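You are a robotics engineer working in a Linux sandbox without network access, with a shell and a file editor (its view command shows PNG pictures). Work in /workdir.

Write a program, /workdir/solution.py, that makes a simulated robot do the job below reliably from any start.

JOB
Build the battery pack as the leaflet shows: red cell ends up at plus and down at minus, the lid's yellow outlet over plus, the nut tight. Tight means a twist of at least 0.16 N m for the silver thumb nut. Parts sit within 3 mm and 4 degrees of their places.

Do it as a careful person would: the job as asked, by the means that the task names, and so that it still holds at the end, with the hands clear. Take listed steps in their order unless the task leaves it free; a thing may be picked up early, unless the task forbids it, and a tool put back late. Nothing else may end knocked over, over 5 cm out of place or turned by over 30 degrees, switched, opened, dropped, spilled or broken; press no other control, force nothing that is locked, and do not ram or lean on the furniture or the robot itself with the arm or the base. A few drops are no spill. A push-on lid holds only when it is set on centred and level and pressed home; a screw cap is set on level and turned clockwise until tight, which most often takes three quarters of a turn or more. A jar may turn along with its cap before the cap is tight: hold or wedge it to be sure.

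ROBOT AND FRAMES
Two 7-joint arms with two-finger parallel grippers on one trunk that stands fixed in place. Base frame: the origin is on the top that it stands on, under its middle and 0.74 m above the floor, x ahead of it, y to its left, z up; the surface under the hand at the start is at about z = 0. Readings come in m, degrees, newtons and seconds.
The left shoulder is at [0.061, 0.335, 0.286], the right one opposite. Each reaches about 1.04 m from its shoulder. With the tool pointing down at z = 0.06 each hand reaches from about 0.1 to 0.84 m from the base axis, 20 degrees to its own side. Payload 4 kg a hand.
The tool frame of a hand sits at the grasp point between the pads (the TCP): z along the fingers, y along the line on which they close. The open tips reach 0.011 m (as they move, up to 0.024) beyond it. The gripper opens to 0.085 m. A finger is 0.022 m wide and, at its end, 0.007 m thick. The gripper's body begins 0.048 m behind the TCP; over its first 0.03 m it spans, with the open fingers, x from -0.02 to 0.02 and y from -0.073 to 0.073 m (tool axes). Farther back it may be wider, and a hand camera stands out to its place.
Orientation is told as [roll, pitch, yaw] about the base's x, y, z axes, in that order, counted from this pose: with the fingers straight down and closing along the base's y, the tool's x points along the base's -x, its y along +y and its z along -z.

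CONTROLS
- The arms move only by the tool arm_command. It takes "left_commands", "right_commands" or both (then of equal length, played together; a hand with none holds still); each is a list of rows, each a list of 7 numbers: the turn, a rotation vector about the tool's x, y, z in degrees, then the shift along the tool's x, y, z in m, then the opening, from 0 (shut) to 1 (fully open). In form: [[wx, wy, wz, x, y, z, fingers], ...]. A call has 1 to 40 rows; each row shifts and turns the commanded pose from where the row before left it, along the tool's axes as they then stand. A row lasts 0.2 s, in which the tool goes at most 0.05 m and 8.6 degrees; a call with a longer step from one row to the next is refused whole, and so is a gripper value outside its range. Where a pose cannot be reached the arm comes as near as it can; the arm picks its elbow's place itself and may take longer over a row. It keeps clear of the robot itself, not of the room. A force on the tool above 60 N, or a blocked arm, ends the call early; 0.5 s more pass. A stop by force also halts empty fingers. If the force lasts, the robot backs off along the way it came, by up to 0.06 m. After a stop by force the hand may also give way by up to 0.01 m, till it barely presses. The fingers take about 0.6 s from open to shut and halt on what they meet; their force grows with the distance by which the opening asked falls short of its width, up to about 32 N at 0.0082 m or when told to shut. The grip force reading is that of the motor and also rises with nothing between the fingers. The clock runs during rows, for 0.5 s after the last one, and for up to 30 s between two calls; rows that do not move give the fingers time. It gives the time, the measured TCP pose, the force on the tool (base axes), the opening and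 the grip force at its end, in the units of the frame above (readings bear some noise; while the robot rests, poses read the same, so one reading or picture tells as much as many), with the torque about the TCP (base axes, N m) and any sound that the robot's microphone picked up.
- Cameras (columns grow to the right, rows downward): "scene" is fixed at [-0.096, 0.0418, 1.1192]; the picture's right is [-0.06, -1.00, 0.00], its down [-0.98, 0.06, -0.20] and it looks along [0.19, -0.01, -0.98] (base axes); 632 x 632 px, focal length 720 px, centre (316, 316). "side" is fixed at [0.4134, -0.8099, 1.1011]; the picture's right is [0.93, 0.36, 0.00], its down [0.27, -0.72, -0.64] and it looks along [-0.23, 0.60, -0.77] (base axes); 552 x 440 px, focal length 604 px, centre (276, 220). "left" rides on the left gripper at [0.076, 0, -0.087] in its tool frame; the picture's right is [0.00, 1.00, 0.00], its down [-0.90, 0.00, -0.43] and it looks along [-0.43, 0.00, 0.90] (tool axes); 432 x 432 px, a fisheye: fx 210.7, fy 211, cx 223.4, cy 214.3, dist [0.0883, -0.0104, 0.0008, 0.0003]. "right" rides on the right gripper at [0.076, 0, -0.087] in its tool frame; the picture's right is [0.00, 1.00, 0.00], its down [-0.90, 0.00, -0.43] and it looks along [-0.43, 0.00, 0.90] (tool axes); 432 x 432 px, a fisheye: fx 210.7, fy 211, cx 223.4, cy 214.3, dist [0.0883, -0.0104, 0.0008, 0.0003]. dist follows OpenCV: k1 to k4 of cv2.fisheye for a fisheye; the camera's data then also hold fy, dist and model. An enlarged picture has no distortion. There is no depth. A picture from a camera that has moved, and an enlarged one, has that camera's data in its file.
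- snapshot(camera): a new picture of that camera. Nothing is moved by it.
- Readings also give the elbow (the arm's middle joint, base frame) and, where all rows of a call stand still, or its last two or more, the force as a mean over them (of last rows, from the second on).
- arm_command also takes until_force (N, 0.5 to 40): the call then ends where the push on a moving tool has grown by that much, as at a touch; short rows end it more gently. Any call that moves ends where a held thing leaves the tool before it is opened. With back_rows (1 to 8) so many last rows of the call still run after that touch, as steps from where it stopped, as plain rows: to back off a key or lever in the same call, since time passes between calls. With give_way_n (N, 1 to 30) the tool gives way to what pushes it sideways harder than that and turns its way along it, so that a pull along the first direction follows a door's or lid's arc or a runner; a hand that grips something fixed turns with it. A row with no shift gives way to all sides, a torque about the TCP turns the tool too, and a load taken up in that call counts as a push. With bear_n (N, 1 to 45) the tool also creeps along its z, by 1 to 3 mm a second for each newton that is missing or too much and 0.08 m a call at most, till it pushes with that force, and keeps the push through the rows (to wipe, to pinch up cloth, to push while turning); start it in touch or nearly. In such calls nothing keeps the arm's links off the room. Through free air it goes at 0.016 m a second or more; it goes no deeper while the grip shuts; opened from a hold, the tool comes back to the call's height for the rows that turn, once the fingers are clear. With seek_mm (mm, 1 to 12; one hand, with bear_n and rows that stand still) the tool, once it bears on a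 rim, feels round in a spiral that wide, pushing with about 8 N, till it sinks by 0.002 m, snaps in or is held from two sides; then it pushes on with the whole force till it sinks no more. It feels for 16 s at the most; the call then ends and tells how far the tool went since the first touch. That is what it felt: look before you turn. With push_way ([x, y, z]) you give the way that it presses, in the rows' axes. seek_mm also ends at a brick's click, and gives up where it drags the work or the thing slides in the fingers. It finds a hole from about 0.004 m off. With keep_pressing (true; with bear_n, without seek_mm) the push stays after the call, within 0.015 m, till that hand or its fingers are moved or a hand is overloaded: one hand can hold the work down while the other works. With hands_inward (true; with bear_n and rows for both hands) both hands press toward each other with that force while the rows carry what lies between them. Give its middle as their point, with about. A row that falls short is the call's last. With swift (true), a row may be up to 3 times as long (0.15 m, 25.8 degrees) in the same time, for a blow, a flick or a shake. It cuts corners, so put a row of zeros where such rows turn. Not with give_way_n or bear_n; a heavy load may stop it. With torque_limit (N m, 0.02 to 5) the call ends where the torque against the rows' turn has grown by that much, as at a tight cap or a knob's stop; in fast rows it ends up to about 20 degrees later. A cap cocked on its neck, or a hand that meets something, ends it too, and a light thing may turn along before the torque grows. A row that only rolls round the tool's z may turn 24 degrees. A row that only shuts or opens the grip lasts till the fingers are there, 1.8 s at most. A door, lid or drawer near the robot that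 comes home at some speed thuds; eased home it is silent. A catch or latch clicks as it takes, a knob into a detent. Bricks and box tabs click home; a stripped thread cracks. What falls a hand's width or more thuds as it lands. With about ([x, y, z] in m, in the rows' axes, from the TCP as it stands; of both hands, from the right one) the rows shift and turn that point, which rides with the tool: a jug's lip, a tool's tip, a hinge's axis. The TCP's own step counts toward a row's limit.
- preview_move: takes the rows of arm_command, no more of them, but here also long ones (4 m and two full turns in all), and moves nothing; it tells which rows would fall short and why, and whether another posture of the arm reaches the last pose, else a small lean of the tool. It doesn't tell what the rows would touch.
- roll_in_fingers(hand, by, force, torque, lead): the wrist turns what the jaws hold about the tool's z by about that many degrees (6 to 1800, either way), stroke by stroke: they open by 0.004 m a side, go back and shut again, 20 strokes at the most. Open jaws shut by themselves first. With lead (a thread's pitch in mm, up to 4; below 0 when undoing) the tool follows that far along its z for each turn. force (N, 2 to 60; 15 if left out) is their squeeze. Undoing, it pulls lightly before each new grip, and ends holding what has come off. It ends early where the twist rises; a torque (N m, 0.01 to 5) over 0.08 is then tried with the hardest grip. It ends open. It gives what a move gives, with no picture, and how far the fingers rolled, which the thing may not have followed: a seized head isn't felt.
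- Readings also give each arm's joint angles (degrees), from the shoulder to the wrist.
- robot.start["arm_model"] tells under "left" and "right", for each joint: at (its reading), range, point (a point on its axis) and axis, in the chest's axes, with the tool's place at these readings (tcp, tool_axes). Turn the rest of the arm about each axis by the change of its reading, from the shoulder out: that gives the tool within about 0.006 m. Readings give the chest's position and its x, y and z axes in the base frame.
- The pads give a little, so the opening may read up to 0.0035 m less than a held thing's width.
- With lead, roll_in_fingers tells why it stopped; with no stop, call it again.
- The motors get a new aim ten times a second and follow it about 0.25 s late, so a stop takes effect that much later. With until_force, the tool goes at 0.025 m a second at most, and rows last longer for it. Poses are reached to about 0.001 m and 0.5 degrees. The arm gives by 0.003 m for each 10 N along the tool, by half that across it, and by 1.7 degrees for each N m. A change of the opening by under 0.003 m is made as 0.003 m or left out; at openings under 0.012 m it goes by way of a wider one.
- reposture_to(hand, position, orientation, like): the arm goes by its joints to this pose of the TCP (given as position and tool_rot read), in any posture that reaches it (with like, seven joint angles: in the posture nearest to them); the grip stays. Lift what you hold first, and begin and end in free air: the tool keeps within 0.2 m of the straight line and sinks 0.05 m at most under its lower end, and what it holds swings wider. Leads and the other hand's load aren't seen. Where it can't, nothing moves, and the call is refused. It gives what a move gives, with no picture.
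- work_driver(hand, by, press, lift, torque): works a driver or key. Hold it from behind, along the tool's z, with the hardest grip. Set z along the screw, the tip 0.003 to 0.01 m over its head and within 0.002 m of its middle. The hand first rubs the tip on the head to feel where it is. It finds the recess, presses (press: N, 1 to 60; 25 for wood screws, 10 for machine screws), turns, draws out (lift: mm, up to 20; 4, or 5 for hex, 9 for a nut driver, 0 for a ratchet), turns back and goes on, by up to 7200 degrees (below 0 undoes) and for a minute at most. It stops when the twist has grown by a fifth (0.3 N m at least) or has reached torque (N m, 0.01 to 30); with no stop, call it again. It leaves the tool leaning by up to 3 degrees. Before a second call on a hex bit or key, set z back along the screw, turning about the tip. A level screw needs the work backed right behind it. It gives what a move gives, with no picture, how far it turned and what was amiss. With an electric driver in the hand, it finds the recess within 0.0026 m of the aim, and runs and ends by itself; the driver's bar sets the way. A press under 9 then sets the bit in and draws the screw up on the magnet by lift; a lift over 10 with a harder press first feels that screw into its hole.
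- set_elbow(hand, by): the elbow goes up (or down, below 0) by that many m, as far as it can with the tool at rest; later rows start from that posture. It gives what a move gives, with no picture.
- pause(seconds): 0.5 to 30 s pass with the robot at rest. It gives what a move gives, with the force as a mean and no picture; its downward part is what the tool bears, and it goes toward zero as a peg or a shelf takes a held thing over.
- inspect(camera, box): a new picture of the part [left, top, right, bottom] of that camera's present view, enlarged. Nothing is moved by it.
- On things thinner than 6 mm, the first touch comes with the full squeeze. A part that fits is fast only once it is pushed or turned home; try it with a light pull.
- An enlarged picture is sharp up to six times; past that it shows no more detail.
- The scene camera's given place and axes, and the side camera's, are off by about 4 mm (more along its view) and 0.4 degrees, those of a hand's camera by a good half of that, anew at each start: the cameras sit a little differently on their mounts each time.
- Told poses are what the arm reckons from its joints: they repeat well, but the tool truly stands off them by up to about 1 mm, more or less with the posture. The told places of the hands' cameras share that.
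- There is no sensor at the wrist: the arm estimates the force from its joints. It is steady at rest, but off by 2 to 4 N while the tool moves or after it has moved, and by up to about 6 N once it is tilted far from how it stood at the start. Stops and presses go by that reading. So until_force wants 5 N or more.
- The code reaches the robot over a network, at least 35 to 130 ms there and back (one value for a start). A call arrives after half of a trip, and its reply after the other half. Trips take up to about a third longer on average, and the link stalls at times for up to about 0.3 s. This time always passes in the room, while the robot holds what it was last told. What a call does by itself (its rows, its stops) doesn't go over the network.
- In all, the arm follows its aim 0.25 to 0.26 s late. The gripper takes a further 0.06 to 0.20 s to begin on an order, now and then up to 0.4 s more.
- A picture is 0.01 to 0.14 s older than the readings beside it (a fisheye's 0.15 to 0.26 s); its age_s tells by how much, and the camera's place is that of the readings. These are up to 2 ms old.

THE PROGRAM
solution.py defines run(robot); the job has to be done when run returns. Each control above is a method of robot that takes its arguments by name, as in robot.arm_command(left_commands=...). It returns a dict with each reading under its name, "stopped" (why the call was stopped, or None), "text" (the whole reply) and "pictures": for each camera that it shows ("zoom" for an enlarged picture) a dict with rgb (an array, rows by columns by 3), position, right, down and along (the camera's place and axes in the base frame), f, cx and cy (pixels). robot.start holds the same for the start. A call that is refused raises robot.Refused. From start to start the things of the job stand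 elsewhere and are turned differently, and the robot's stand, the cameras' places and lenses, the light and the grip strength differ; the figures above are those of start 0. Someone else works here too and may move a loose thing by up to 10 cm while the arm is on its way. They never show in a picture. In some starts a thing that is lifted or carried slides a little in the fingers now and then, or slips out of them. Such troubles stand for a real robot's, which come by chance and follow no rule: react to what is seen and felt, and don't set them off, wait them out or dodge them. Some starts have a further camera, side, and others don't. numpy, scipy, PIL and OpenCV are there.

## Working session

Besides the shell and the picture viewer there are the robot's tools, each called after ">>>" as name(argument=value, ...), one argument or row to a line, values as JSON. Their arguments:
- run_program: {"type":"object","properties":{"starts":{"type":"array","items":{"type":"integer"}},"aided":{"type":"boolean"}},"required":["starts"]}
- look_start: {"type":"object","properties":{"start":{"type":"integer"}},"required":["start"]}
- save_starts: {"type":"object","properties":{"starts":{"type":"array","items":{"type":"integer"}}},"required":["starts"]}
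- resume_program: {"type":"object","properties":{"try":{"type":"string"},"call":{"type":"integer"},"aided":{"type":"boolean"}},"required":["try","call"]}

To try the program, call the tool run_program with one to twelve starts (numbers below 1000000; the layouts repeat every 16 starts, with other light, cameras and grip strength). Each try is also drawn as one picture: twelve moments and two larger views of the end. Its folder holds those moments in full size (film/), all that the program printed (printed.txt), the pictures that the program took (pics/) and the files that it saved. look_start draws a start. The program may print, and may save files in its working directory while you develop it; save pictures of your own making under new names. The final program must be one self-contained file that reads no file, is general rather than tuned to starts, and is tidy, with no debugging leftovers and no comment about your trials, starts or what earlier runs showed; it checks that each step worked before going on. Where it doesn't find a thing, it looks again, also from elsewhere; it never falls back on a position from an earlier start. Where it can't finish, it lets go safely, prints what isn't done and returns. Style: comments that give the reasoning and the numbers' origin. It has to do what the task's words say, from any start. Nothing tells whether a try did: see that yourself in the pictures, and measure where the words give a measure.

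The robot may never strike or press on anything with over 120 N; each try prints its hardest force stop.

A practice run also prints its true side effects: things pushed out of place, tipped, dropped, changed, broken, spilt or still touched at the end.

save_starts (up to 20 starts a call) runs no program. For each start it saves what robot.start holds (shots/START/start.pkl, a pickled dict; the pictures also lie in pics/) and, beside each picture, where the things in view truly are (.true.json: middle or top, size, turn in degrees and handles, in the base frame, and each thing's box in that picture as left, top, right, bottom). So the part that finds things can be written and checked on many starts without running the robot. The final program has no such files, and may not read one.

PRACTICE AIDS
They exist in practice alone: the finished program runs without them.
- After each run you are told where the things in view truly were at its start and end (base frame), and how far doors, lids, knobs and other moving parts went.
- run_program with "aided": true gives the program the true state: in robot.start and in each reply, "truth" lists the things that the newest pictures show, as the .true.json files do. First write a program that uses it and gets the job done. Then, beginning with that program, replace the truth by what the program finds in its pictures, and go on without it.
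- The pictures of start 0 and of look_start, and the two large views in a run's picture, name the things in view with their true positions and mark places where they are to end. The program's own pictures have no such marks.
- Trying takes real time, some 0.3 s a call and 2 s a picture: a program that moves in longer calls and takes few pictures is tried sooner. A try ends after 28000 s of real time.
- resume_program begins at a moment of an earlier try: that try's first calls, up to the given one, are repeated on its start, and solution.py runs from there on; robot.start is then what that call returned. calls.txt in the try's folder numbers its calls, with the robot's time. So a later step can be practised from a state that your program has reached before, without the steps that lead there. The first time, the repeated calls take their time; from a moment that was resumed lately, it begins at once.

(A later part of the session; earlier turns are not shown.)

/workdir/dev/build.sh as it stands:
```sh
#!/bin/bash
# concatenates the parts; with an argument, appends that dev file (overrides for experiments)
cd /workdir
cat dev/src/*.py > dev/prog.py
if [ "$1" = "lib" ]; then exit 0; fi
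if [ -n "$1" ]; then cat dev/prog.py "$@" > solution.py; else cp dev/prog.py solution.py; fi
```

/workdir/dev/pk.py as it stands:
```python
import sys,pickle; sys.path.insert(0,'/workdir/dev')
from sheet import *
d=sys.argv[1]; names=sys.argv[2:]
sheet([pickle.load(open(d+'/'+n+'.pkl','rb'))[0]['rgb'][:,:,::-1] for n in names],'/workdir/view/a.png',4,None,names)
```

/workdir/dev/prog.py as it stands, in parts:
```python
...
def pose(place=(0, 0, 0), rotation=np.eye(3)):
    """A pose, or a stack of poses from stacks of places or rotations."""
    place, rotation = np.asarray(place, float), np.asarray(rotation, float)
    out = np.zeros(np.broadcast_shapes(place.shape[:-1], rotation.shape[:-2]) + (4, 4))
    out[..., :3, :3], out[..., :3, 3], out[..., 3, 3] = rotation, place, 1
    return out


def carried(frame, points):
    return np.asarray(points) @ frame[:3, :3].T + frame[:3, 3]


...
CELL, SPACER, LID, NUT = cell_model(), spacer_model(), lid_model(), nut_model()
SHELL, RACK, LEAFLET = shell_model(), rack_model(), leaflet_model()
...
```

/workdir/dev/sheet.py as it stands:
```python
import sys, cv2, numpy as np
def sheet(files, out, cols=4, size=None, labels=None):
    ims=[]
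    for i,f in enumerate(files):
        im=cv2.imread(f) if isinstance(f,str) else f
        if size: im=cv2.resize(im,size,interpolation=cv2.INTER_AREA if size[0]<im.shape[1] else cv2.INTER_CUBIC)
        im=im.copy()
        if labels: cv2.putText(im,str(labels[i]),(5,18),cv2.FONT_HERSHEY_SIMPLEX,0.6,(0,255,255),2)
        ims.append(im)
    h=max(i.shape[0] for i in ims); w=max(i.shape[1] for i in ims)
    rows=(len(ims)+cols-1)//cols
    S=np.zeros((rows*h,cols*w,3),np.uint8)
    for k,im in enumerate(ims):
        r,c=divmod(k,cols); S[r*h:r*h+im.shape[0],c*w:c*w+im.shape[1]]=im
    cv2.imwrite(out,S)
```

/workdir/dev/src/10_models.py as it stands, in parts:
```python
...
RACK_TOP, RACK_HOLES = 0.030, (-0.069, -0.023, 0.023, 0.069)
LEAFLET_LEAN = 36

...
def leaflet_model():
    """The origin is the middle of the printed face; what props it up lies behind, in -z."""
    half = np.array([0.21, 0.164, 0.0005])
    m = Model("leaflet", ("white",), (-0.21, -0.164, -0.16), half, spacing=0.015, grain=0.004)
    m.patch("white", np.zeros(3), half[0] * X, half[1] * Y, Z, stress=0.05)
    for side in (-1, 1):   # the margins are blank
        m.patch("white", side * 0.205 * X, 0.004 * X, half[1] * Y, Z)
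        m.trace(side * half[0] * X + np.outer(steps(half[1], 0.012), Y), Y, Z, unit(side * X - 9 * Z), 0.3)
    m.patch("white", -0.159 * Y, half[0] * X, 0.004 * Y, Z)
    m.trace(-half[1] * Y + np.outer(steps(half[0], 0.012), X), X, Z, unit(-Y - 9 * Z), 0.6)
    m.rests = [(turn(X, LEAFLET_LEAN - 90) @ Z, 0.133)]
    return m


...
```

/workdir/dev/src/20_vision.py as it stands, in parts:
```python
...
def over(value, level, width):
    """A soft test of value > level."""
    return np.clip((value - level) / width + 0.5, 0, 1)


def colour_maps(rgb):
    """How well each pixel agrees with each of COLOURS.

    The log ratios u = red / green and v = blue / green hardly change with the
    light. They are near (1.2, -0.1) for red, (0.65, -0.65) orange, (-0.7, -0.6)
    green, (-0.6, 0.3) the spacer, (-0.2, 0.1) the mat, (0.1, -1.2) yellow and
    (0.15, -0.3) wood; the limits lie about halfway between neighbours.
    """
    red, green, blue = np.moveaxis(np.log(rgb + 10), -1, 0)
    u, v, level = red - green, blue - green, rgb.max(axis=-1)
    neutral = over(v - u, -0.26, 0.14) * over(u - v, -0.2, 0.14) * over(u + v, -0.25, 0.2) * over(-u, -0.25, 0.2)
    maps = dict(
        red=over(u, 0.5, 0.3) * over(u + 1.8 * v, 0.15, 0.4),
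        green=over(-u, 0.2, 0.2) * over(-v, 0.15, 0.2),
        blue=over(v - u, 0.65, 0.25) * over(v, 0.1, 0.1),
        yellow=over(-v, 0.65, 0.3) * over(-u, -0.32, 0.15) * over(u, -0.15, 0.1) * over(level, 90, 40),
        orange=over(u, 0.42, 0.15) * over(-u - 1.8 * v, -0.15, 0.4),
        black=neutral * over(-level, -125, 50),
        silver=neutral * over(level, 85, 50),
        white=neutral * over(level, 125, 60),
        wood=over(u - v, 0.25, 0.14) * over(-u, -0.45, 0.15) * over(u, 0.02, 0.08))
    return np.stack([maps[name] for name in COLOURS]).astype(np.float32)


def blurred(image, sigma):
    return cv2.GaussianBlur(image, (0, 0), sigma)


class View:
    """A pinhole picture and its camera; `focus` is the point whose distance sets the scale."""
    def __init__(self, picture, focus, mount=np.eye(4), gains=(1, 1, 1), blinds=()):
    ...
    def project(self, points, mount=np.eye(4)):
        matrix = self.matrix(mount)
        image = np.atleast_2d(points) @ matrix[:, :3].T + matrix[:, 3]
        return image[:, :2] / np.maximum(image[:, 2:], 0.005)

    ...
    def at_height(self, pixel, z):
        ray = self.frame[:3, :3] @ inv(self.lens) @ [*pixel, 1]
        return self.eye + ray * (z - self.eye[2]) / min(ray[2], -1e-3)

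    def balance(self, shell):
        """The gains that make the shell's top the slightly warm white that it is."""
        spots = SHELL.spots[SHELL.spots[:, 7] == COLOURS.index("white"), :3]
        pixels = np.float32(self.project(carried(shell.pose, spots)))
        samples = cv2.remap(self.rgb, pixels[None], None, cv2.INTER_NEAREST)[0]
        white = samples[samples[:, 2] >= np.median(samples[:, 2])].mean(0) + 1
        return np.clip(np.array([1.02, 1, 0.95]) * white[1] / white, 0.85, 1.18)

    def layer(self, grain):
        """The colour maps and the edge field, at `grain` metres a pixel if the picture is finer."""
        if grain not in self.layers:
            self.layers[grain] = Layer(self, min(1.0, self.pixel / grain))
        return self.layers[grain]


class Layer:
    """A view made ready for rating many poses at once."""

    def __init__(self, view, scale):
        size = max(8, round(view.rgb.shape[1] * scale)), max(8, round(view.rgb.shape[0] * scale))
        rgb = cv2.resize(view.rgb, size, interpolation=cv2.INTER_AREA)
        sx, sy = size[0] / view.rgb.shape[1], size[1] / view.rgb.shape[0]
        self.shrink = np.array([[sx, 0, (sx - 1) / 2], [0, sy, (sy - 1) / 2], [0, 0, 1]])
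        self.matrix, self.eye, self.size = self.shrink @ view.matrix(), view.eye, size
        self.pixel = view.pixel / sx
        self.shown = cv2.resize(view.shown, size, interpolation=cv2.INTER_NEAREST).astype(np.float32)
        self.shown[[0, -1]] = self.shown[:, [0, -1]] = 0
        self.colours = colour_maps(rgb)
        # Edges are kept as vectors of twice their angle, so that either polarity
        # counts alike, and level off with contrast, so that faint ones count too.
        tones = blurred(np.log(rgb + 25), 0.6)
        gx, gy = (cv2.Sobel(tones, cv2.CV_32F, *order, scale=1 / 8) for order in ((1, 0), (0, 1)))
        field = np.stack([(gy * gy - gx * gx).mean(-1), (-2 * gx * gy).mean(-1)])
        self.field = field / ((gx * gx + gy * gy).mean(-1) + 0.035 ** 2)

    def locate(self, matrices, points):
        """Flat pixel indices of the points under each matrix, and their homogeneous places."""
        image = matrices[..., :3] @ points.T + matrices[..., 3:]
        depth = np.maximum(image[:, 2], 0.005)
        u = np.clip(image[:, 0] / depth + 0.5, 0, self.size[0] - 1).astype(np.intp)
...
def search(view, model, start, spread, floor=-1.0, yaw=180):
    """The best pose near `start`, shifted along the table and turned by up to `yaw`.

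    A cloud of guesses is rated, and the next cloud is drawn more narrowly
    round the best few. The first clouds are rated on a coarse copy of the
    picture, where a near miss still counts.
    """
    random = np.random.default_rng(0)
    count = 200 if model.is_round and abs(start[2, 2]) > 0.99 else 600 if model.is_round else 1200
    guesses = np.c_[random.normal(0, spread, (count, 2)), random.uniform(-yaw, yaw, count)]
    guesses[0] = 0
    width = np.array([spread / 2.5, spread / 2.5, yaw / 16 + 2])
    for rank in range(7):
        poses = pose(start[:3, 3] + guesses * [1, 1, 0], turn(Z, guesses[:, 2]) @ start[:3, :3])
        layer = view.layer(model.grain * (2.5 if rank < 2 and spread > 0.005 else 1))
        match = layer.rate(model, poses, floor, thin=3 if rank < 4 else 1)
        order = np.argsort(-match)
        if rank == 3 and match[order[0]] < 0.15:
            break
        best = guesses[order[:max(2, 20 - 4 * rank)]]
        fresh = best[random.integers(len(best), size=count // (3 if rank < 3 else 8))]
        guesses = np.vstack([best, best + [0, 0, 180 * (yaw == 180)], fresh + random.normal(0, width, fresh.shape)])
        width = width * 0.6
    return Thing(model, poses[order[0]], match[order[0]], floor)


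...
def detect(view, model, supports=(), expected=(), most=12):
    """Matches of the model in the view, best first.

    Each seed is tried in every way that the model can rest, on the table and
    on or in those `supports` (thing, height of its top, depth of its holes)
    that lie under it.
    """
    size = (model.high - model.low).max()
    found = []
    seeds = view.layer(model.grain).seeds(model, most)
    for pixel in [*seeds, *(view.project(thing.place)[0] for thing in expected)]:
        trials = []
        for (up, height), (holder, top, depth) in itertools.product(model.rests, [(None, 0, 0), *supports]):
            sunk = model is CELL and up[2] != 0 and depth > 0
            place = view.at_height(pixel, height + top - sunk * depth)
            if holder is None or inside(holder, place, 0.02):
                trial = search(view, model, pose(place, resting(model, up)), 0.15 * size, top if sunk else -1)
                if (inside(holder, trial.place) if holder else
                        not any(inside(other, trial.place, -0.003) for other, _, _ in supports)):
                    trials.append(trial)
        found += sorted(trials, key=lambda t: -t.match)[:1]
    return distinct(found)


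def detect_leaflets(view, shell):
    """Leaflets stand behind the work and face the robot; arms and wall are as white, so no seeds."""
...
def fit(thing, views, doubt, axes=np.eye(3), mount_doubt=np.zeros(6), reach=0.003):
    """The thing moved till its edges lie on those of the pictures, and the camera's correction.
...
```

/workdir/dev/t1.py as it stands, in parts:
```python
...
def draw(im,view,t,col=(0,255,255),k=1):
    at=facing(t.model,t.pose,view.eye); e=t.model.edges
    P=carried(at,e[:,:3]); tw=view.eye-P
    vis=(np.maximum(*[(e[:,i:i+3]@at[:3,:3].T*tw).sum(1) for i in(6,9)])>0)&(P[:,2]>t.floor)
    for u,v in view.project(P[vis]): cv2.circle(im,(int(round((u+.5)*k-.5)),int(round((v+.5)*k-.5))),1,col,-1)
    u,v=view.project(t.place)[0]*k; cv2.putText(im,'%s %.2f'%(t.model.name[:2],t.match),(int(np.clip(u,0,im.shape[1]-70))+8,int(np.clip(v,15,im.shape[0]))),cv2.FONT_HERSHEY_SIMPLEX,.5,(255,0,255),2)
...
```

```bash
cd /workdir; python3 - <<'E'
p='dev/src/20_vision.py'; s=open(p).read()
s=s.replace('''    def layer(self, grain):
        """The colour maps and the edge field, at `grain` metres a pixel if the picture is finer."""
        if grain not in self.layers:
            self.layers[grain] = Layer(self, min(1.0, self.pixel / grain))
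        return self.layers[grain]
''','''    def layer(self, grain, smear=0.0):
        """The colour maps and the edge field, at `grain` metres a pixel if the picture is finer."""
        if (grain, smear) not in self.layers:
            self.layers[grain, smear] = Layer(self, min(1.0, self.pixel / grain), smear)
        return self.layers[grain, smear]
''')
s=s.replace("def __init__(self, view, scale):","def __init__(self, view, scale, smear):")
s=s.replace("""0.035 ** 2)
""","""0.035 ** 2)
        if smear:
            sigma = smear / self.pixel
            self.colours = np.stack([blurred(plane, sigma) for plane in self.colours])
            self.field = np.stack([blurred(plane, sigma) for plane in self.field]) * float(np.hypot(1, sigma / 1.5))
""")
s=s.replace("view.layer(model.grain * (2.5 if rank < 2 and spread > 0.005 else 1))","view.layer(model.grain, smear=2 * model.grain * (rank < 3 and spread > 0.005))")
s=s.replace("rated on a coarse copy","rated on a smeared copy")
s=s.replace("if rank == 3 and match[order[0]] < 0.15","if rank == 3 and match[order[0]] < 0.12")
open(p,'w').write(s)
E
dev/build.sh lib;  time python3 dev/t2.py scene;  python3 dev/t2.py side
```

```text
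0 no shell [np.float64(0.3561017085635761), np.float64(0.1577195179728746)]
5 no shell [np.float64(0.38681899248943646), np.float64(0.21069873262936845)]
8 no shell [np.float64(0.3659460717109241), np.float64(0.1968265360232055)]
12 no shell [np.float64(0.3222485393195538), np.float64(0.20812158676581333)]
16 nut wrong pose [0.7 0.  0.7] 0 0.7666875621185075
18 no shell [np.float64(0.38808485612926125), np.float64(0.22673833768310755)]
24 no shell [np.float64(0.3568419005822881), np.float64(0.13260779814684093)]
28 no shell [np.float64(0.34207873024603713)]
34 no shell [np.float64(0.3561469477484727), np.float64(0.10947632228525632)]
38 nut wrong pose [0.7 0.  0.7] 0 0.9212630090148246
39 no shell [np.float64(0.3337789230575156), np.float64(0.1737079253851872)]
40 nut wrong pose [0.7 0.  0.7] 0 0.8697232070357377
43 no shell [np.float64(0.39201895544621507), np.float64(0.10175220117418743)]
52 no shell [np.float64(0.3640753201261192), np.float64(0.2455645094046615)]
53 no shell [np.float64(0.3683427235131982), np.float64(0.0516064491594508)]
54 nut wrong pose [0.7 0.  0.7] 0 0.9201696938075815
cell true 124 med 0.75 [(0, '60'), (0.41, '60'), (0.42, '7'), (0.42, '7'), (0.45, '60'), (0.53, '7'), (0.54, '30')] 
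    false [(0.31, '11', [0.57, 0.03]), (0.26, '48', [0.62, -0.03]), (0.26, '36', [0.59, 0.1]), (0.25, '50', [0.53, -0.0]), (0.24, '61', [0.58, -0.12])]
spacer true 31 med 0.79 [(0.25, '62'), (0.27, '30'), (0.59, '14'), (0.69, '4'), (0.69, '61'), (0.71, '32'), (0.71, '48')] 
    false [(0.16, '14', [0.59, -0.64]), (0.13, '27', [0.59, 0.0]), (0.11, '48', [0.47, -0.03]), (0.11, '20', [0.63, 0.06]), (0.11, '11', [0.58, 0.01])]
lid true 31 med 0.74 [(0.6, '30'), (0.62, '48'), (0.64, '16'), (0.67, '2'), (0.68, '27'), (0.68, '60'), (0.69, '59')] 
    false [(0.6, '6', [0.64, -0.6]), (0.52, '59', [0.61, 0.02]), (0.51, '38', [0.51, -0.65]), (0.51, '22', [0.5, -0.7]), (0.5, '48', [0.46, -0.2])]
nut true 31 med 0.89 [(0.77, '16'), (0.78, '20'), (0.81, '60'), (0.82, '23'), (0.84, '4'), (0.85, '2'), (0.85, '59')] 
    false [(0.76, '2', [0.59, 0.3]), (0.69, '38', [0.02, -0.34]), (0.69, '29', [0.56, 0.05]), (0.68, '61', [0.54, 0.04]), (0.68, '23', [0.5, 0.15])]
shell true 31 med 0.84 [(0, '30'), (0, '50'), (0.73, '60'), (0.78, '48'), (0.78, '6'), (0.79, '27'), (0.79, '7')] 
    false [(0.45, '30', [0.19, -0.56]), (0.4, '50', [0.3, -0.05]), (0.22, '56', [0.63, -0.62]), (0.2, '55', [0.65, -0.29]), (0.18, '40', [0.53, -0.37])]
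rack true 31 med 0.78 [(0, '7'), (0.32, '60'), (0.7, '16'), (0.7, '54'), (0.72, '38'), (0.72, '48'), (0.73, '32')] 
    false [(0.47, '62', [0.2, -0.2]), (0.46, '45', [0.49, -0.13]), (0.46, '30', [0.39, -0.44]), (0.46, '29', [0.64, 0.07]), (0.43, '61', [0.34, 0.29])]
leaflet true 29 med 0.66 [(0.38, '56'), (0.55, '30'), (0.55, '59'), (0.58, '16'), (0.59, '50'), (0.6, '20'), (0.61, '32')] 
    false [(0.67, '6', [0.55, -0.55]), (0.65, '22', [0.56, -0.56]), (0.26, '44', [0.54, 0.31]), (0.21, '23', [0.58, 0.36]), (0.18, '48', [0.58, 0.36])]
0 cell wrong pose [1. 0. 0.] 0 0.47709243617232483
0 nut wrong pose [1. 0. 0.] 0 0.7091369739797769
4 nut wrong pose [1. 0. 0.] 0 0.6179850334044786
7 no shell [np.float64(0.15541185680968325)]
11 nut wrong pose [0.7 0.  0.7] 0 0.8123812469740085
12 nut wrong pose [1. 0. 0.] 0 0.6892288761398345
13 nut wrong pose [1. 0. 0.] 0 0.7746982014319458
16 nut wrong pose [0.7 0.  0.7] 0 0.41155635102403704
20 nut wrong pose [1. 0. 0.] 0 0.46096448877107166
22 nut wrong pose [0.7 0.  0.7] 0 0.3813184211204453
29 nut wrong pose [0.7 0.  0.7] 0 0.8330444305279602
34 nut wrong pose [0.7 0.  0.7] 0 0.7309551198592974
36 nut wrong pose [0.7 0.  0.7] 0 0.684471375856481
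37 nut wrong pose [0.7 0.  0.7] 0 0.885780273436869
39 nut wrong pose [0.7 0.  0.7] 0 0.9114915541250631
45 nut wrong pose [1. 0. 0.] 0 0.7098017672729703
53 nut wrong pose [0.7 0.  0.7] 0 0.8781796615185139
55 nut wrong pose [0.7 0.  0.7] 0 0.8084265629595024
60 nut wrong pose [1. 0. 0.] 0 0.7034918152157235
62 nut wrong pose [0.7 0.  0.7] 0 0.8817321626028671
cell true 168 med 0.69 [(0, '0'), (0, '12'), (0, '12'), (0, '13'), (0, '16'), (0, '22'), (0, '22')] 
    false [(0.44, '22', [0.39, -0.42]), (0.38, '8', [0.5, -0.31]), (0.37, '44', [0.31, 0.34]), (0.35, '16', [0.28, 0.15]), (0.31, '59', [0.59, 0.0])]
spacer true 42 med 0.71 [(0.19, '34'), (0.31, '18'), (0.32, '0'), (0.36, '11'), (0.43, '45'), (0.45, '55'), (0.46, '50')] 
    false [(0.12, '48', [0.55, 0.03]), (0.12, '27', [0.56, 0.03]), (0.11, '8', [0.65, -0.47]), (0.09, '53', [0.62, -0.25]), (0.08, '14', [0.51, -0.52])]
lid true 42 med 0.66 [(0, '11'), (0, '16'), (0, '32'), (0, '52'), (0.18, '36'), (0.32, '48'), (0.5, '4')] 
    false [(0.58, '11', [0.43, 0.19]), (0.51, '48', [0.58, 0.04]), (0.51, '2', [0.63, -0.03]), (0.5, '53', [0.64, -0.26]), (0.5, '13', [0.54, -0.31])]
nut true 42 med 0.74 [(0, '14'), (0, '28'), (0, '52'), (0.38, '22'), (0.41, '16'), (0.46, '20'), (0.6, '44')] 
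    false [(0.79, '14', [0.29, -0.56]), (0.72, '6', [0.55, -0.28]), (0.68, '28', [0.14, 0.18]), (0.66, '8', [0.29, -0.49]), (0.66, '23', [0.29, 0.02])]
shell true 42 med 0.72 [(0.58, '45'), (0.6, '18'), (0.61, '34'), (0.63, '13'), (0.63, '38'), (0.63, '56'), (0.64, '22')] 
    false [(0.23, '45', [0.62, 0.28]), (0.23, '28', [0.58, -0.05]), (0.2, '22', [0.44, -0.4]), (0.19, '30', [0.39, -0.47]), (0.18, '24', [0.54, -0.35])]
rack true 42 med 0.68 [(0, '0'), (0, '12'), (0, '13'), (0, '44'), (0.49, '22'), (0.53, '16'), (0.53, '45')] 
    false [(0.49, '44', [0.5, -0.23]), (0.47, '28', [0.5, -0.19]), (0.46, '5', [-0.04, -0.2]), (0.46, '0', [0.39, 0.08]), (0.45, '12', [0.5, -0.18])]
leaflet true 40 med 0.54 [(0, '0'), (0, '12'), (0, '13'), (0, '16'), (0, '32'), (0, '45'), (0.34, '4')] 
    false [(0.57, '13', [0.61, -0.24]), (0.48, '12', [0.61, -0.05]), (0.45, '6', [0.56, -0.54]), (0.43, '45', [0.62, -0.21]), (0.41, '22', [0.56, -0.53])]
real	1m29.375s
user	1m37.557s
sys	0m0.647s
```

```bash
cd /workdir; python3 - <<'E'
p='dev/src/20_vision.py'; s=open(p).read()
s=s.replace("""        guesses = np.vstack([best, best + [0, 0, 180 * (yaw == 180)], fresh + random.normal(0, width, fresh.shape)])
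""","""        # A long part also fits fairly well end for end, or a hole further along.
        slides = np.outer(np.linspace(-4, 4, 61) * spread, poses[order[0], :3, 0] * [1, 1, 0]) + best[0]
        guesses = np.vstack([best, best + [0, 0, 180 * (yaw == 180)], slides,
                             fresh + random.normal(0, width, fresh.shape)])
""")
open(p,'w').write(s)
E
dev/build.sh lib;  time python3 dev/t2.py scene; cat > dev/t3.py <<'E'
from t1 import *
cam=sys.argv[1]; ims=[]
for n in sys.argv[2:]:
    s=pickle.load(open(f'shots/{n}/start.pkl','rb')); pic=s['pictures'][cam]
    v=View(pic,[.3,-.1,0]); f=v.at_height((pic['cx'],pic['cy']),0); v=View(pic,f)
    sh=detect(v,SHELL)[0]; g=v.balance(sh); v=View(pic,sh.place,gains=g); print(n,g)
    ra=detect(v,RACK)[0]; im=cv2.resize(np.clip(v.rgb,0,255).astype(np.uint8)[:,:,::-1],None,fx=1.5,fy=1.5).copy()
    sup=[(sh,.034,.026),(ra,.03,.024)]
    for t in [sh,ra]+detect_leaflets(v,sh)[:2]+detect(v,CELL,sup)[:4]+[detect(v,m,sup)[0] for m in(SPACER,LID,NUT)]: draw(im,v,t,k=1.5)
    ims.append(im)
sheet(ims,'view/a.png',2)
E
python3 dev/t3.py scene 7 60 62 56
```

```text
16 nut wrong pose [0.7 0.  0.7] 0 0.7674251914763479
23 nut wrong pose [0.7 0.  0.7] 0 0.8070666182582652
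38 nut wrong pose [0.7 0.  0.7] 0 0.9213697743606346
40 nut wrong pose [0.7 0.  0.7] 0 0.8704542405139347
60 nut wrong pose [0.7 0.  0.7] 0 0.8125407444898807
cell true 172 med 0.76 [(0, '0'), (0, '22'), (0, '45'), (0, '55'), (0, '60'), (0.42, '60'), (0.42, '7')] 
    false [(0.31, '11', [0.57, 0.03]), (0.27, '36', [0.59, 0.1]), (0.26, '48', [0.62, -0.03]), (0.25, '61', [0.58, -0.12]), (0.25, '53', [0.57, -0.17])]
spacer true 43 med 0.8 [(0.25, '62'), (0.27, '30'), (0.59, '14'), (0.69, '4'), (0.71, '32'), (0.71, '61'), (0.73, '46')] 
    false [(0.16, '14', [0.59, -0.64]), (0.13, '53', [0.57, -0.19]), (0.13, '43', [0.58, 0.02]), (0.13, '27', [0.59, 0.0]), (0.12, '62', [0.57, -0.72])]
lid true 43 med 0.74 [(0.59, '30'), (0.62, '48'), (0.65, '16'), (0.67, '60'), (0.68, '2'), (0.69, '12'), (0.69, '24')] 
    false [(0.63, '6', [0.63, -0.59]), (0.54, '39', [0.58, -0.03]), (0.52, '59', [0.61, 0.02]), (0.51, '52', [0.49, 0.11]), (0.51, '38', [0.52, -0.68])]
nut true 43 med 0.89 [(0.77, '16'), (0.78, '20'), (0.81, '23'), (0.81, '60'), (0.82, '5'), (0.84, '4'), (0.85, '12')] 
    false [(0.76, '2', [0.59, 0.3]), (0.69, '38', [0.02, -0.34]), (0.69, '29', [0.56, 0.05]), (0.69, '23', [0.5, 0.15]), (0.68, '61', [0.54, 0.04])]
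shell true 43 med 0.84 [(0.73, '60'), (0.78, '48'), (0.79, '27'), (0.79, '6'), (0.8, '39'), (0.8, '7'), (0.81, '12')] 
    false [(0.25, '32', [0.47, 0.16]), (0.24, '0', [0.49, 0.17]), (0.23, '56', [0.63, -0.65]), (0.23, '40', [0.58, -0.36]), (0.23, '16', [0.48, 0.16])]
rack true 43 med 0.79 [(0, '7'), (0.32, '60'), (0.67, '39'), (0.69, '54'), (0.7, '16'), (0.72, '38'), (0.73, '32')] 
    false [(0.49, '24', [0.49, -0.55]), (0.48, '29', [0.64, 0.07]), (0.47, '62', [0.19, -0.2]), (0.46, '45', [0.49, -0.13]), (0.45, '30', [0.39, -0.44])]
leaflet true 41 med 0.66 [(0.39, '56'), (0.5, '24'), (0.55, '30'), (0.55, '59'), (0.57, '34'), (0.58, '5'), (0.59, '16')] 
    false [(0.67, '6', [0.55, -0.55]), (0.65, '22', [0.56, -0.55]), (0.26, '44', [0.54, 0.32]), (0.23, '28', [0.58, 0.33]), (0.23, '12', [0.57, 0.34])]
7 [0.99256528 1.         0.99109081]
60 [0.98962131 1.         1.00603873]
62 [1.02038763 1.         0.97766808]
56 [0.94815149 1.         1.033524  ]
real	1m54.473s
user	2m8.500s
sys	0m0.469s
```

View /workdir/view/a.png

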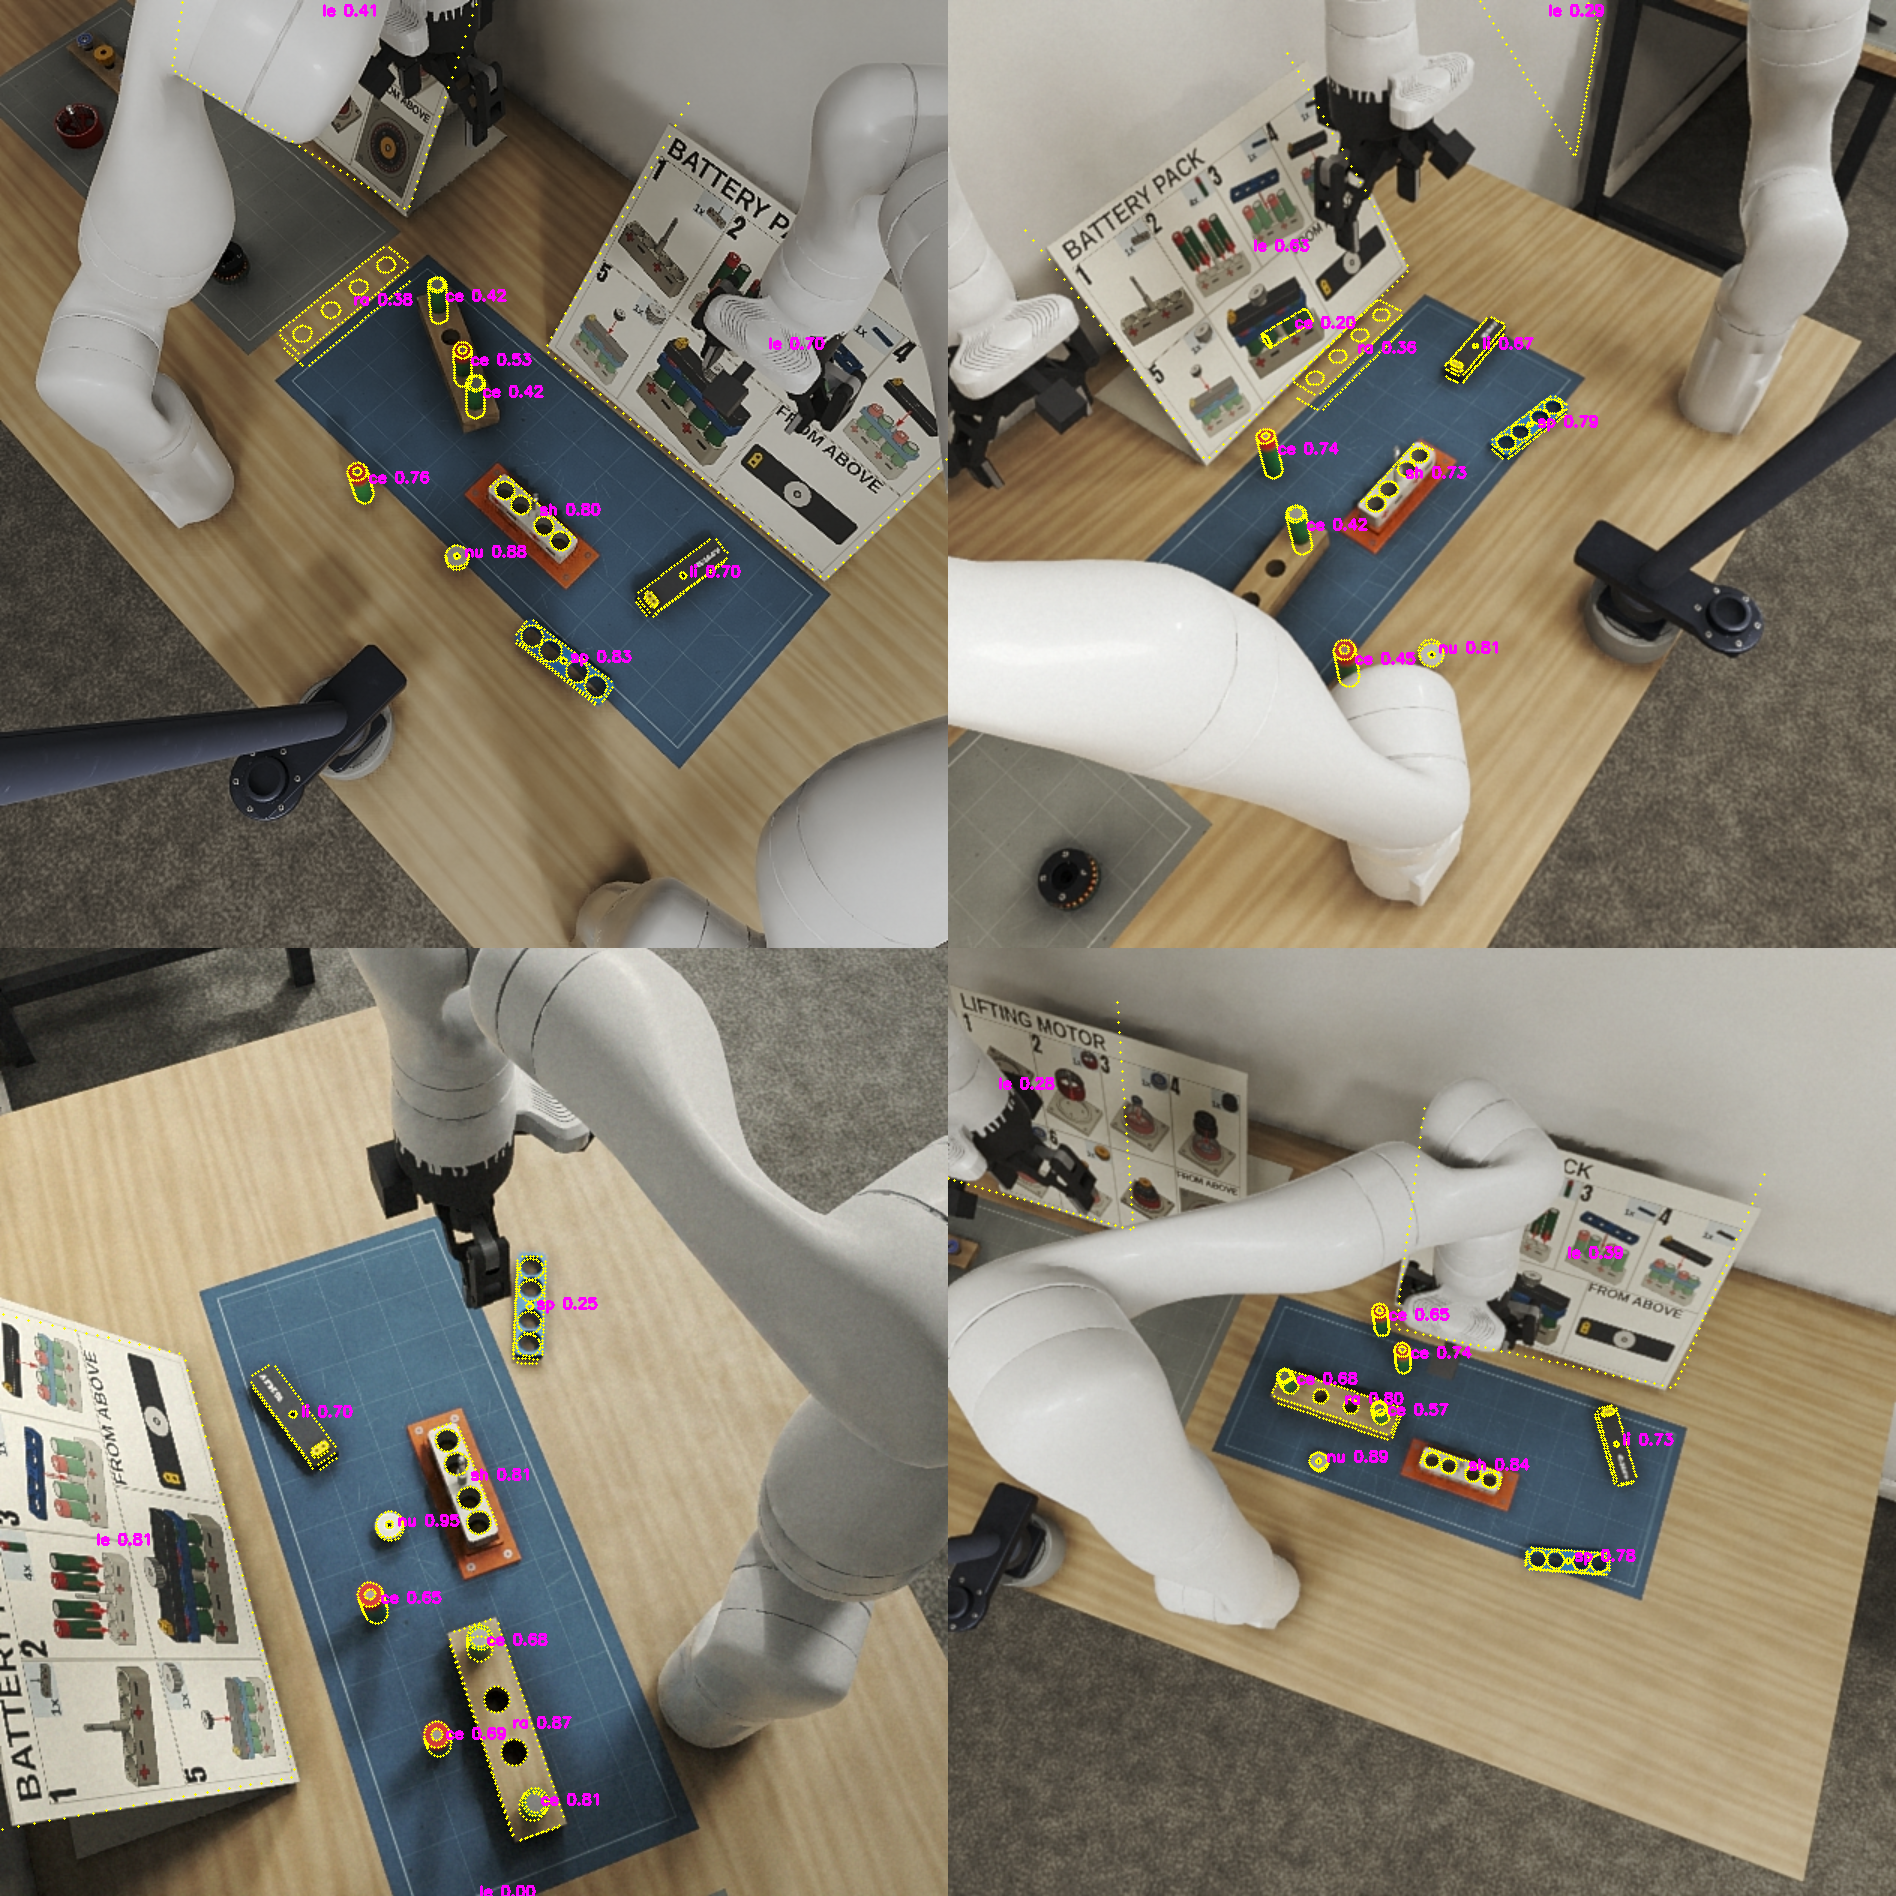

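```bash
cd /workdir; python3 - <<'E'
p='dev/src/20_vision.py'; s=open(p).read()
s=s.replace("blue=over(v - u, 0.65, 0.25) * over(v, 0.1, 0.1),","blue=over(v - u + (level - 130).clip(-25) / 220, 0.62, 0.25) * over(v - u, 0.3, 0.15) * over(v, 0.08, 0.1),")
s=s.replace("""slides = np.outer(np.linspace(-4, 4, 61) * spread, poses[order[0], :3, 0] * [1, 1, 0]) + best[0]""","""slides = np.outer(np.linspace(-4, 4, 0 if model.is_round else 61) * spread,
                          poses[order[0], :3, 0] * [1, 1, 0]) + best[0]""")
s=s.replace("""    seeds = view.layer(model.grain).seeds(model, most)
    for pixel in [*seeds, *(view.project(thing.place)[0] for thing in expected)]:""","""    layer = view.layer(model.grain)
    seeds = [*layer.seeds(model, most), *(view.project(place)[0] for place in expected)]
    if model is RACK:   # it is the colour of the table, but the cells in it stand out
        seeds += [*layer.seeds(CELL, 5)]
    for pixel in seeds:""")
open(p,'w').write(s)
p='dev/src/10_models.py'; s=open(p).read()
s=s.replace("LEAFLET_LEAN = 36","LEAFLET_LEAN = 27").replace("half = np.array([0.21, 0.164, 0.0005])","half = np.array([0.21, 0.1485, 0.0005])").replace("(-0.21, -0.164, -0.16)","(-0.21, -0.1485, -0.16)").replace("-0.159 * Y","-0.144 * Y")
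open(p,'w').write(s)
E
dev/build.sh lib; cat > dev/t4.py <<'E'
from t1 import *
for cam,n in [('scene',7),('scene',60),('scene',8),('scene',13),('scene',5),('side',8),('side',5),('scene',6)]:
    s=pickle.load(open(f'shots/{n}/start.pkl','rb')); pic=s['pictures'][cam]
    v=View(pic,[.3,-.1,0]); f=v.at_height((pic['cx'],pic['cy']),0); v=View(pic,f)
    sh=detect(v,SHELL)[0]; l=detect_leaflets(v,sh)[0]
    t,_=fit(l,[v],[.02,.02,.02,0,8,5],reach=.012)
    b=carried(t.pose,[0,-.1485,0])
    print(cam,n,round(l.match,2),np.round(b,3),np.round(t.place,3),'lean',np.round(np.degrees(np.arcsin(t.pose[2,2])),1))
E
python3 dev/t4.py; python3 dev/t2.py scene
```

```text
scene 7 0.8 [ 0.48  -0.045  0.003] [ 0.554 -0.045  0.132] lean 30.0
scene 60 0.64 [ 0.522 -0.08   0.016] [ 0.595 -0.078  0.145] lean 29.7
scene 8 0.71 [ 0.513 -0.562  0.015] [ 0.586 -0.562  0.144] lean 29.2
scene 13 0.75 [ 0.516 -0.143 -0.   ] [ 0.589 -0.149  0.129] lean 29.2
scene 5 0.67 [ 0.504 -0.218  0.015] [ 0.579 -0.211  0.142] lean 30.6
side 8 0.62 [0.483 0.09  0.005] [0.557 0.09  0.134] lean 29.9
side 5 0.64 [ 0.503 -0.212  0.012] [ 0.577 -0.204  0.141] lean 30.0
scene 6 0.81 [ 0.456 -0.548  0.003] [ 0.53  -0.547  0.132] lean 29.9
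16 nut wrong pose [0.7 0.  0.7] 0 0.7682713613067126
40 nut wrong pose [0.7 0.  0.7] 0 0.8697232070357377
54 nut wrong pose [0.7 0.  0.7] 0 0.9199871085928589
60 nut wrong pose [0.7 0.  0.7] 0 0.8154977815190275
cell true 172 med 0.76 [(0, '60'), (0.41, '60'), (0.45, '60'), (0.54, '30'), (0.58, '56'), (0.6, '24'), (0.61, '30')] 
    false [(0.31, '11', [0.57, 0.03]), (0.26, '48', [0.62, -0.03]), (0.26, '36', [0.59, 0.1]), (0.25, '52', [0.62, 0.2]), (0.25, '50', [0.53, -0.0])]
spacer true 43 med 0.85 [(0.76, '61'), (0.79, '60'), (0.8, '13'), (0.81, '0'), (0.81, '36'), (0.81, '4'), (0.81, '56')] 
    false [(0.12, '14', [0.12, -0.79]), (0.1, '20', [0.63, 0.07]), (0.09, '27', [0.59, 0.0]), (0.08, '62', [0.57, -0.74]), (0.08, '53', [0.6, -0.22])]
lid true 43 med 0.74 [(0.59, '30'), (0.62, '48'), (0.65, '16'), (0.67, '60'), (0.68, '2'), (0.69, '12'), (0.69, '24')] 
    false [(0.63, '6', [0.63, -0.59]), (0.54, '39', [0.58, -0.03]), (0.52, '59', [0.61, 0.02]), (0.51, '52', [0.49, 0.11]), (0.51, '38', [0.52, -0.68])]
nut true 43 med 0.89 [(0.77, '16'), (0.78, '20'), (0.82, '23'), (0.82, '5'), (0.82, '60'), (0.84, '4'), (0.85, '12')] 
    false [(0.76, '2', [0.59, 0.3]), (0.69, '53', [0.5, -0.01]), (0.69, '38', [0.02, -0.34]), (0.69, '29', [0.56, 0.05]), (0.68, '61', [0.54, 0.04])]
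shell true 43 med 0.84 [(0.73, '60'), (0.78, '48'), (0.79, '27'), (0.79, '6'), (0.8, '39'), (0.8, '7'), (0.81, '12')] 
    false [(0.25, '32', [0.47, 0.16]), (0.24, '0', [0.49, 0.17]), (0.23, '56', [0.63, -0.65]), (0.23, '40', [0.58, -0.36]), (0.23, '16', [0.48, 0.16])]
rack true 43 med 0.79 [(0.32, '60'), (0.64, '7'), (0.67, '39'), (0.7, '16'), (0.7, '54'), (0.72, '38'), (0.73, '48')] 
    false [(0.49, '24', [0.49, -0.55]), (0.48, '29', [0.64, 0.07]), (0.47, '62', [0.19, -0.2]), (0.46, '45', [0.49, -0.13]), (0.45, '30', [0.39, -0.44])]
leaflet true 41 med 0.69 [(0, '13'), (0, '16'), (0, '30'), (0, '36'), (0, '37'), (0, '44'), (0, '46')] 
    false [(0.86, '22', [0.53, -0.56]), (0.82, '61', [0.59, -0.16]), (0.8, '6', [0.53, -0.54]), (0.79, '55', [0.54, -0.05]), (0.77, '44', [0.57, -0.09])]
```

```bash
cd /workdir; python3 - <<'E'
import pickle,numpy as np,glob
s=pickle.load(open('shots/0/start.pkl','rb'))
print(s.keys()); 
for k,v in s['arm_model']['right'].items(): print(k,v) if k!='joints' else [print(j) for j in v]
print({k:(v if k!='rgb' else v.shape) for k,v in s['pictures']['right'].items()})
R=[]
for d in glob.glob('shots/*'):
    s=pickle.load(open(d+'/start.pkl','rb'))
    R.append([*s['chest position'],*s['left_position'],*s['right_position'],*s['left_tool_rot'],*s['right_tool_rot'],s['left_joint angles'][6],s['right_joint angles'][6],s['left_elbow'][2],s['right_elbow'][2]])
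R=np.array(R); print(np.round(R.min(0),2)); print(np.round(R.max(0),2))
E
python3 dev/pk.py runs/010_start21 pole hand0 hand1 lidunder nutunder nutend cellside spacerend
```

```text
dict_keys(['stopped', 'text', 'time', 'left_position', 'left_tool_rot', 'left_wrist_force', 'left_wrist_torque', 'left_grip_width', 'left_grasp_force', 'left_joint angles', 'left_elbow', 'right_position', 'right_tool_rot', 'right_wrist_force', 'right_wrist_torque', 'right_grip_width', 'right_grasp_force', 'right_joint angles', 'right_elbow', 'chest position', 'chest axes', 'pictures', 'arm_model'])
at [47.31, 20.65, 1.56, 78.53, -0.52, 80.78, 134.19]
range [[-175.0, 175.0], [-126.0, 126.0], [-175.0, 175.0], [2.0, 145.0], [-175.0, 175.0], [-117.0, 117.0], [-175.0, 175.0]]
point [[0.06, -0.33, -0.1283], [0.064, -0.3336, 0.0], [0.1189, -0.2834, 0.1969], [0.1646, -0.2245, 0.3937], [0.3036, -0.0726, 0.3605], [0.3765, 0.0024, 0.3436], [0.3765, 0.0026, 0.1761]]
axis [[0.0, 0.0, 1.0], [-0.735, 0.678, 0.0], [-0.2391, -0.2592, -0.9358], [-0.7175, 0.6965, -0.0096], [-0.6888, -0.7073, 0.1592], [-0.7165, 0.6976, -0.0006], [-0.0011, -0.0003, 1.0]]
slides [False, False, False, False, False, False, False]
tcp [0.3767, 0.0026, 0.0341]
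tool_axes [[-1.0, 0.0007, -0.0011], [0.0007, 1.0, 0.0003], [0.0011, 0.0003, -1.0]]
{'position': array([0.3009, 0.0029, 0.4071]), 'right': array([-1.e-04,  1.e+00, -4.e-04]), 'down': array([9.020e-01, 3.000e-04, 4.316e-01]), 'along': array([ 4.316e-01, -3.000e-04, -9.020e-01]), 'f': 210.7, 'cx': 223.4, 'cy': 214.3, 'fy': 211.0, 'dist': array([ 0.0883, -0.0104,  0.0008,  0.0003]), 'model': 'fisheye', 'age_s': 0.211, 'rgb': (432, 432, 3)}
[-0.000e+00 -0.000e+00  2.900e-01  3.700e-01 -8.000e-02  2.500e-01
  6.000e-02 -8.000e-01  2.500e-01 -2.000e-01 -2.000e-01 -1.000e-01
 -1.000e-01 -2.000e-01 -2.000e-01 -1.566e+02 -1.560e+02  5.500e-01
  5.900e-01]
[0.000e+00 0.000e+00 2.900e-01 5.500e-01 4.700e-01 3.600e-01 5.300e-01
 2.000e-02 3.600e-01 2.000e-01 1.000e-01 2.000e-01 1.000e-01 2.000e-01
 1.000e-01 1.587e+02 1.453e+02 7.000e-01 7.000e-01]
```

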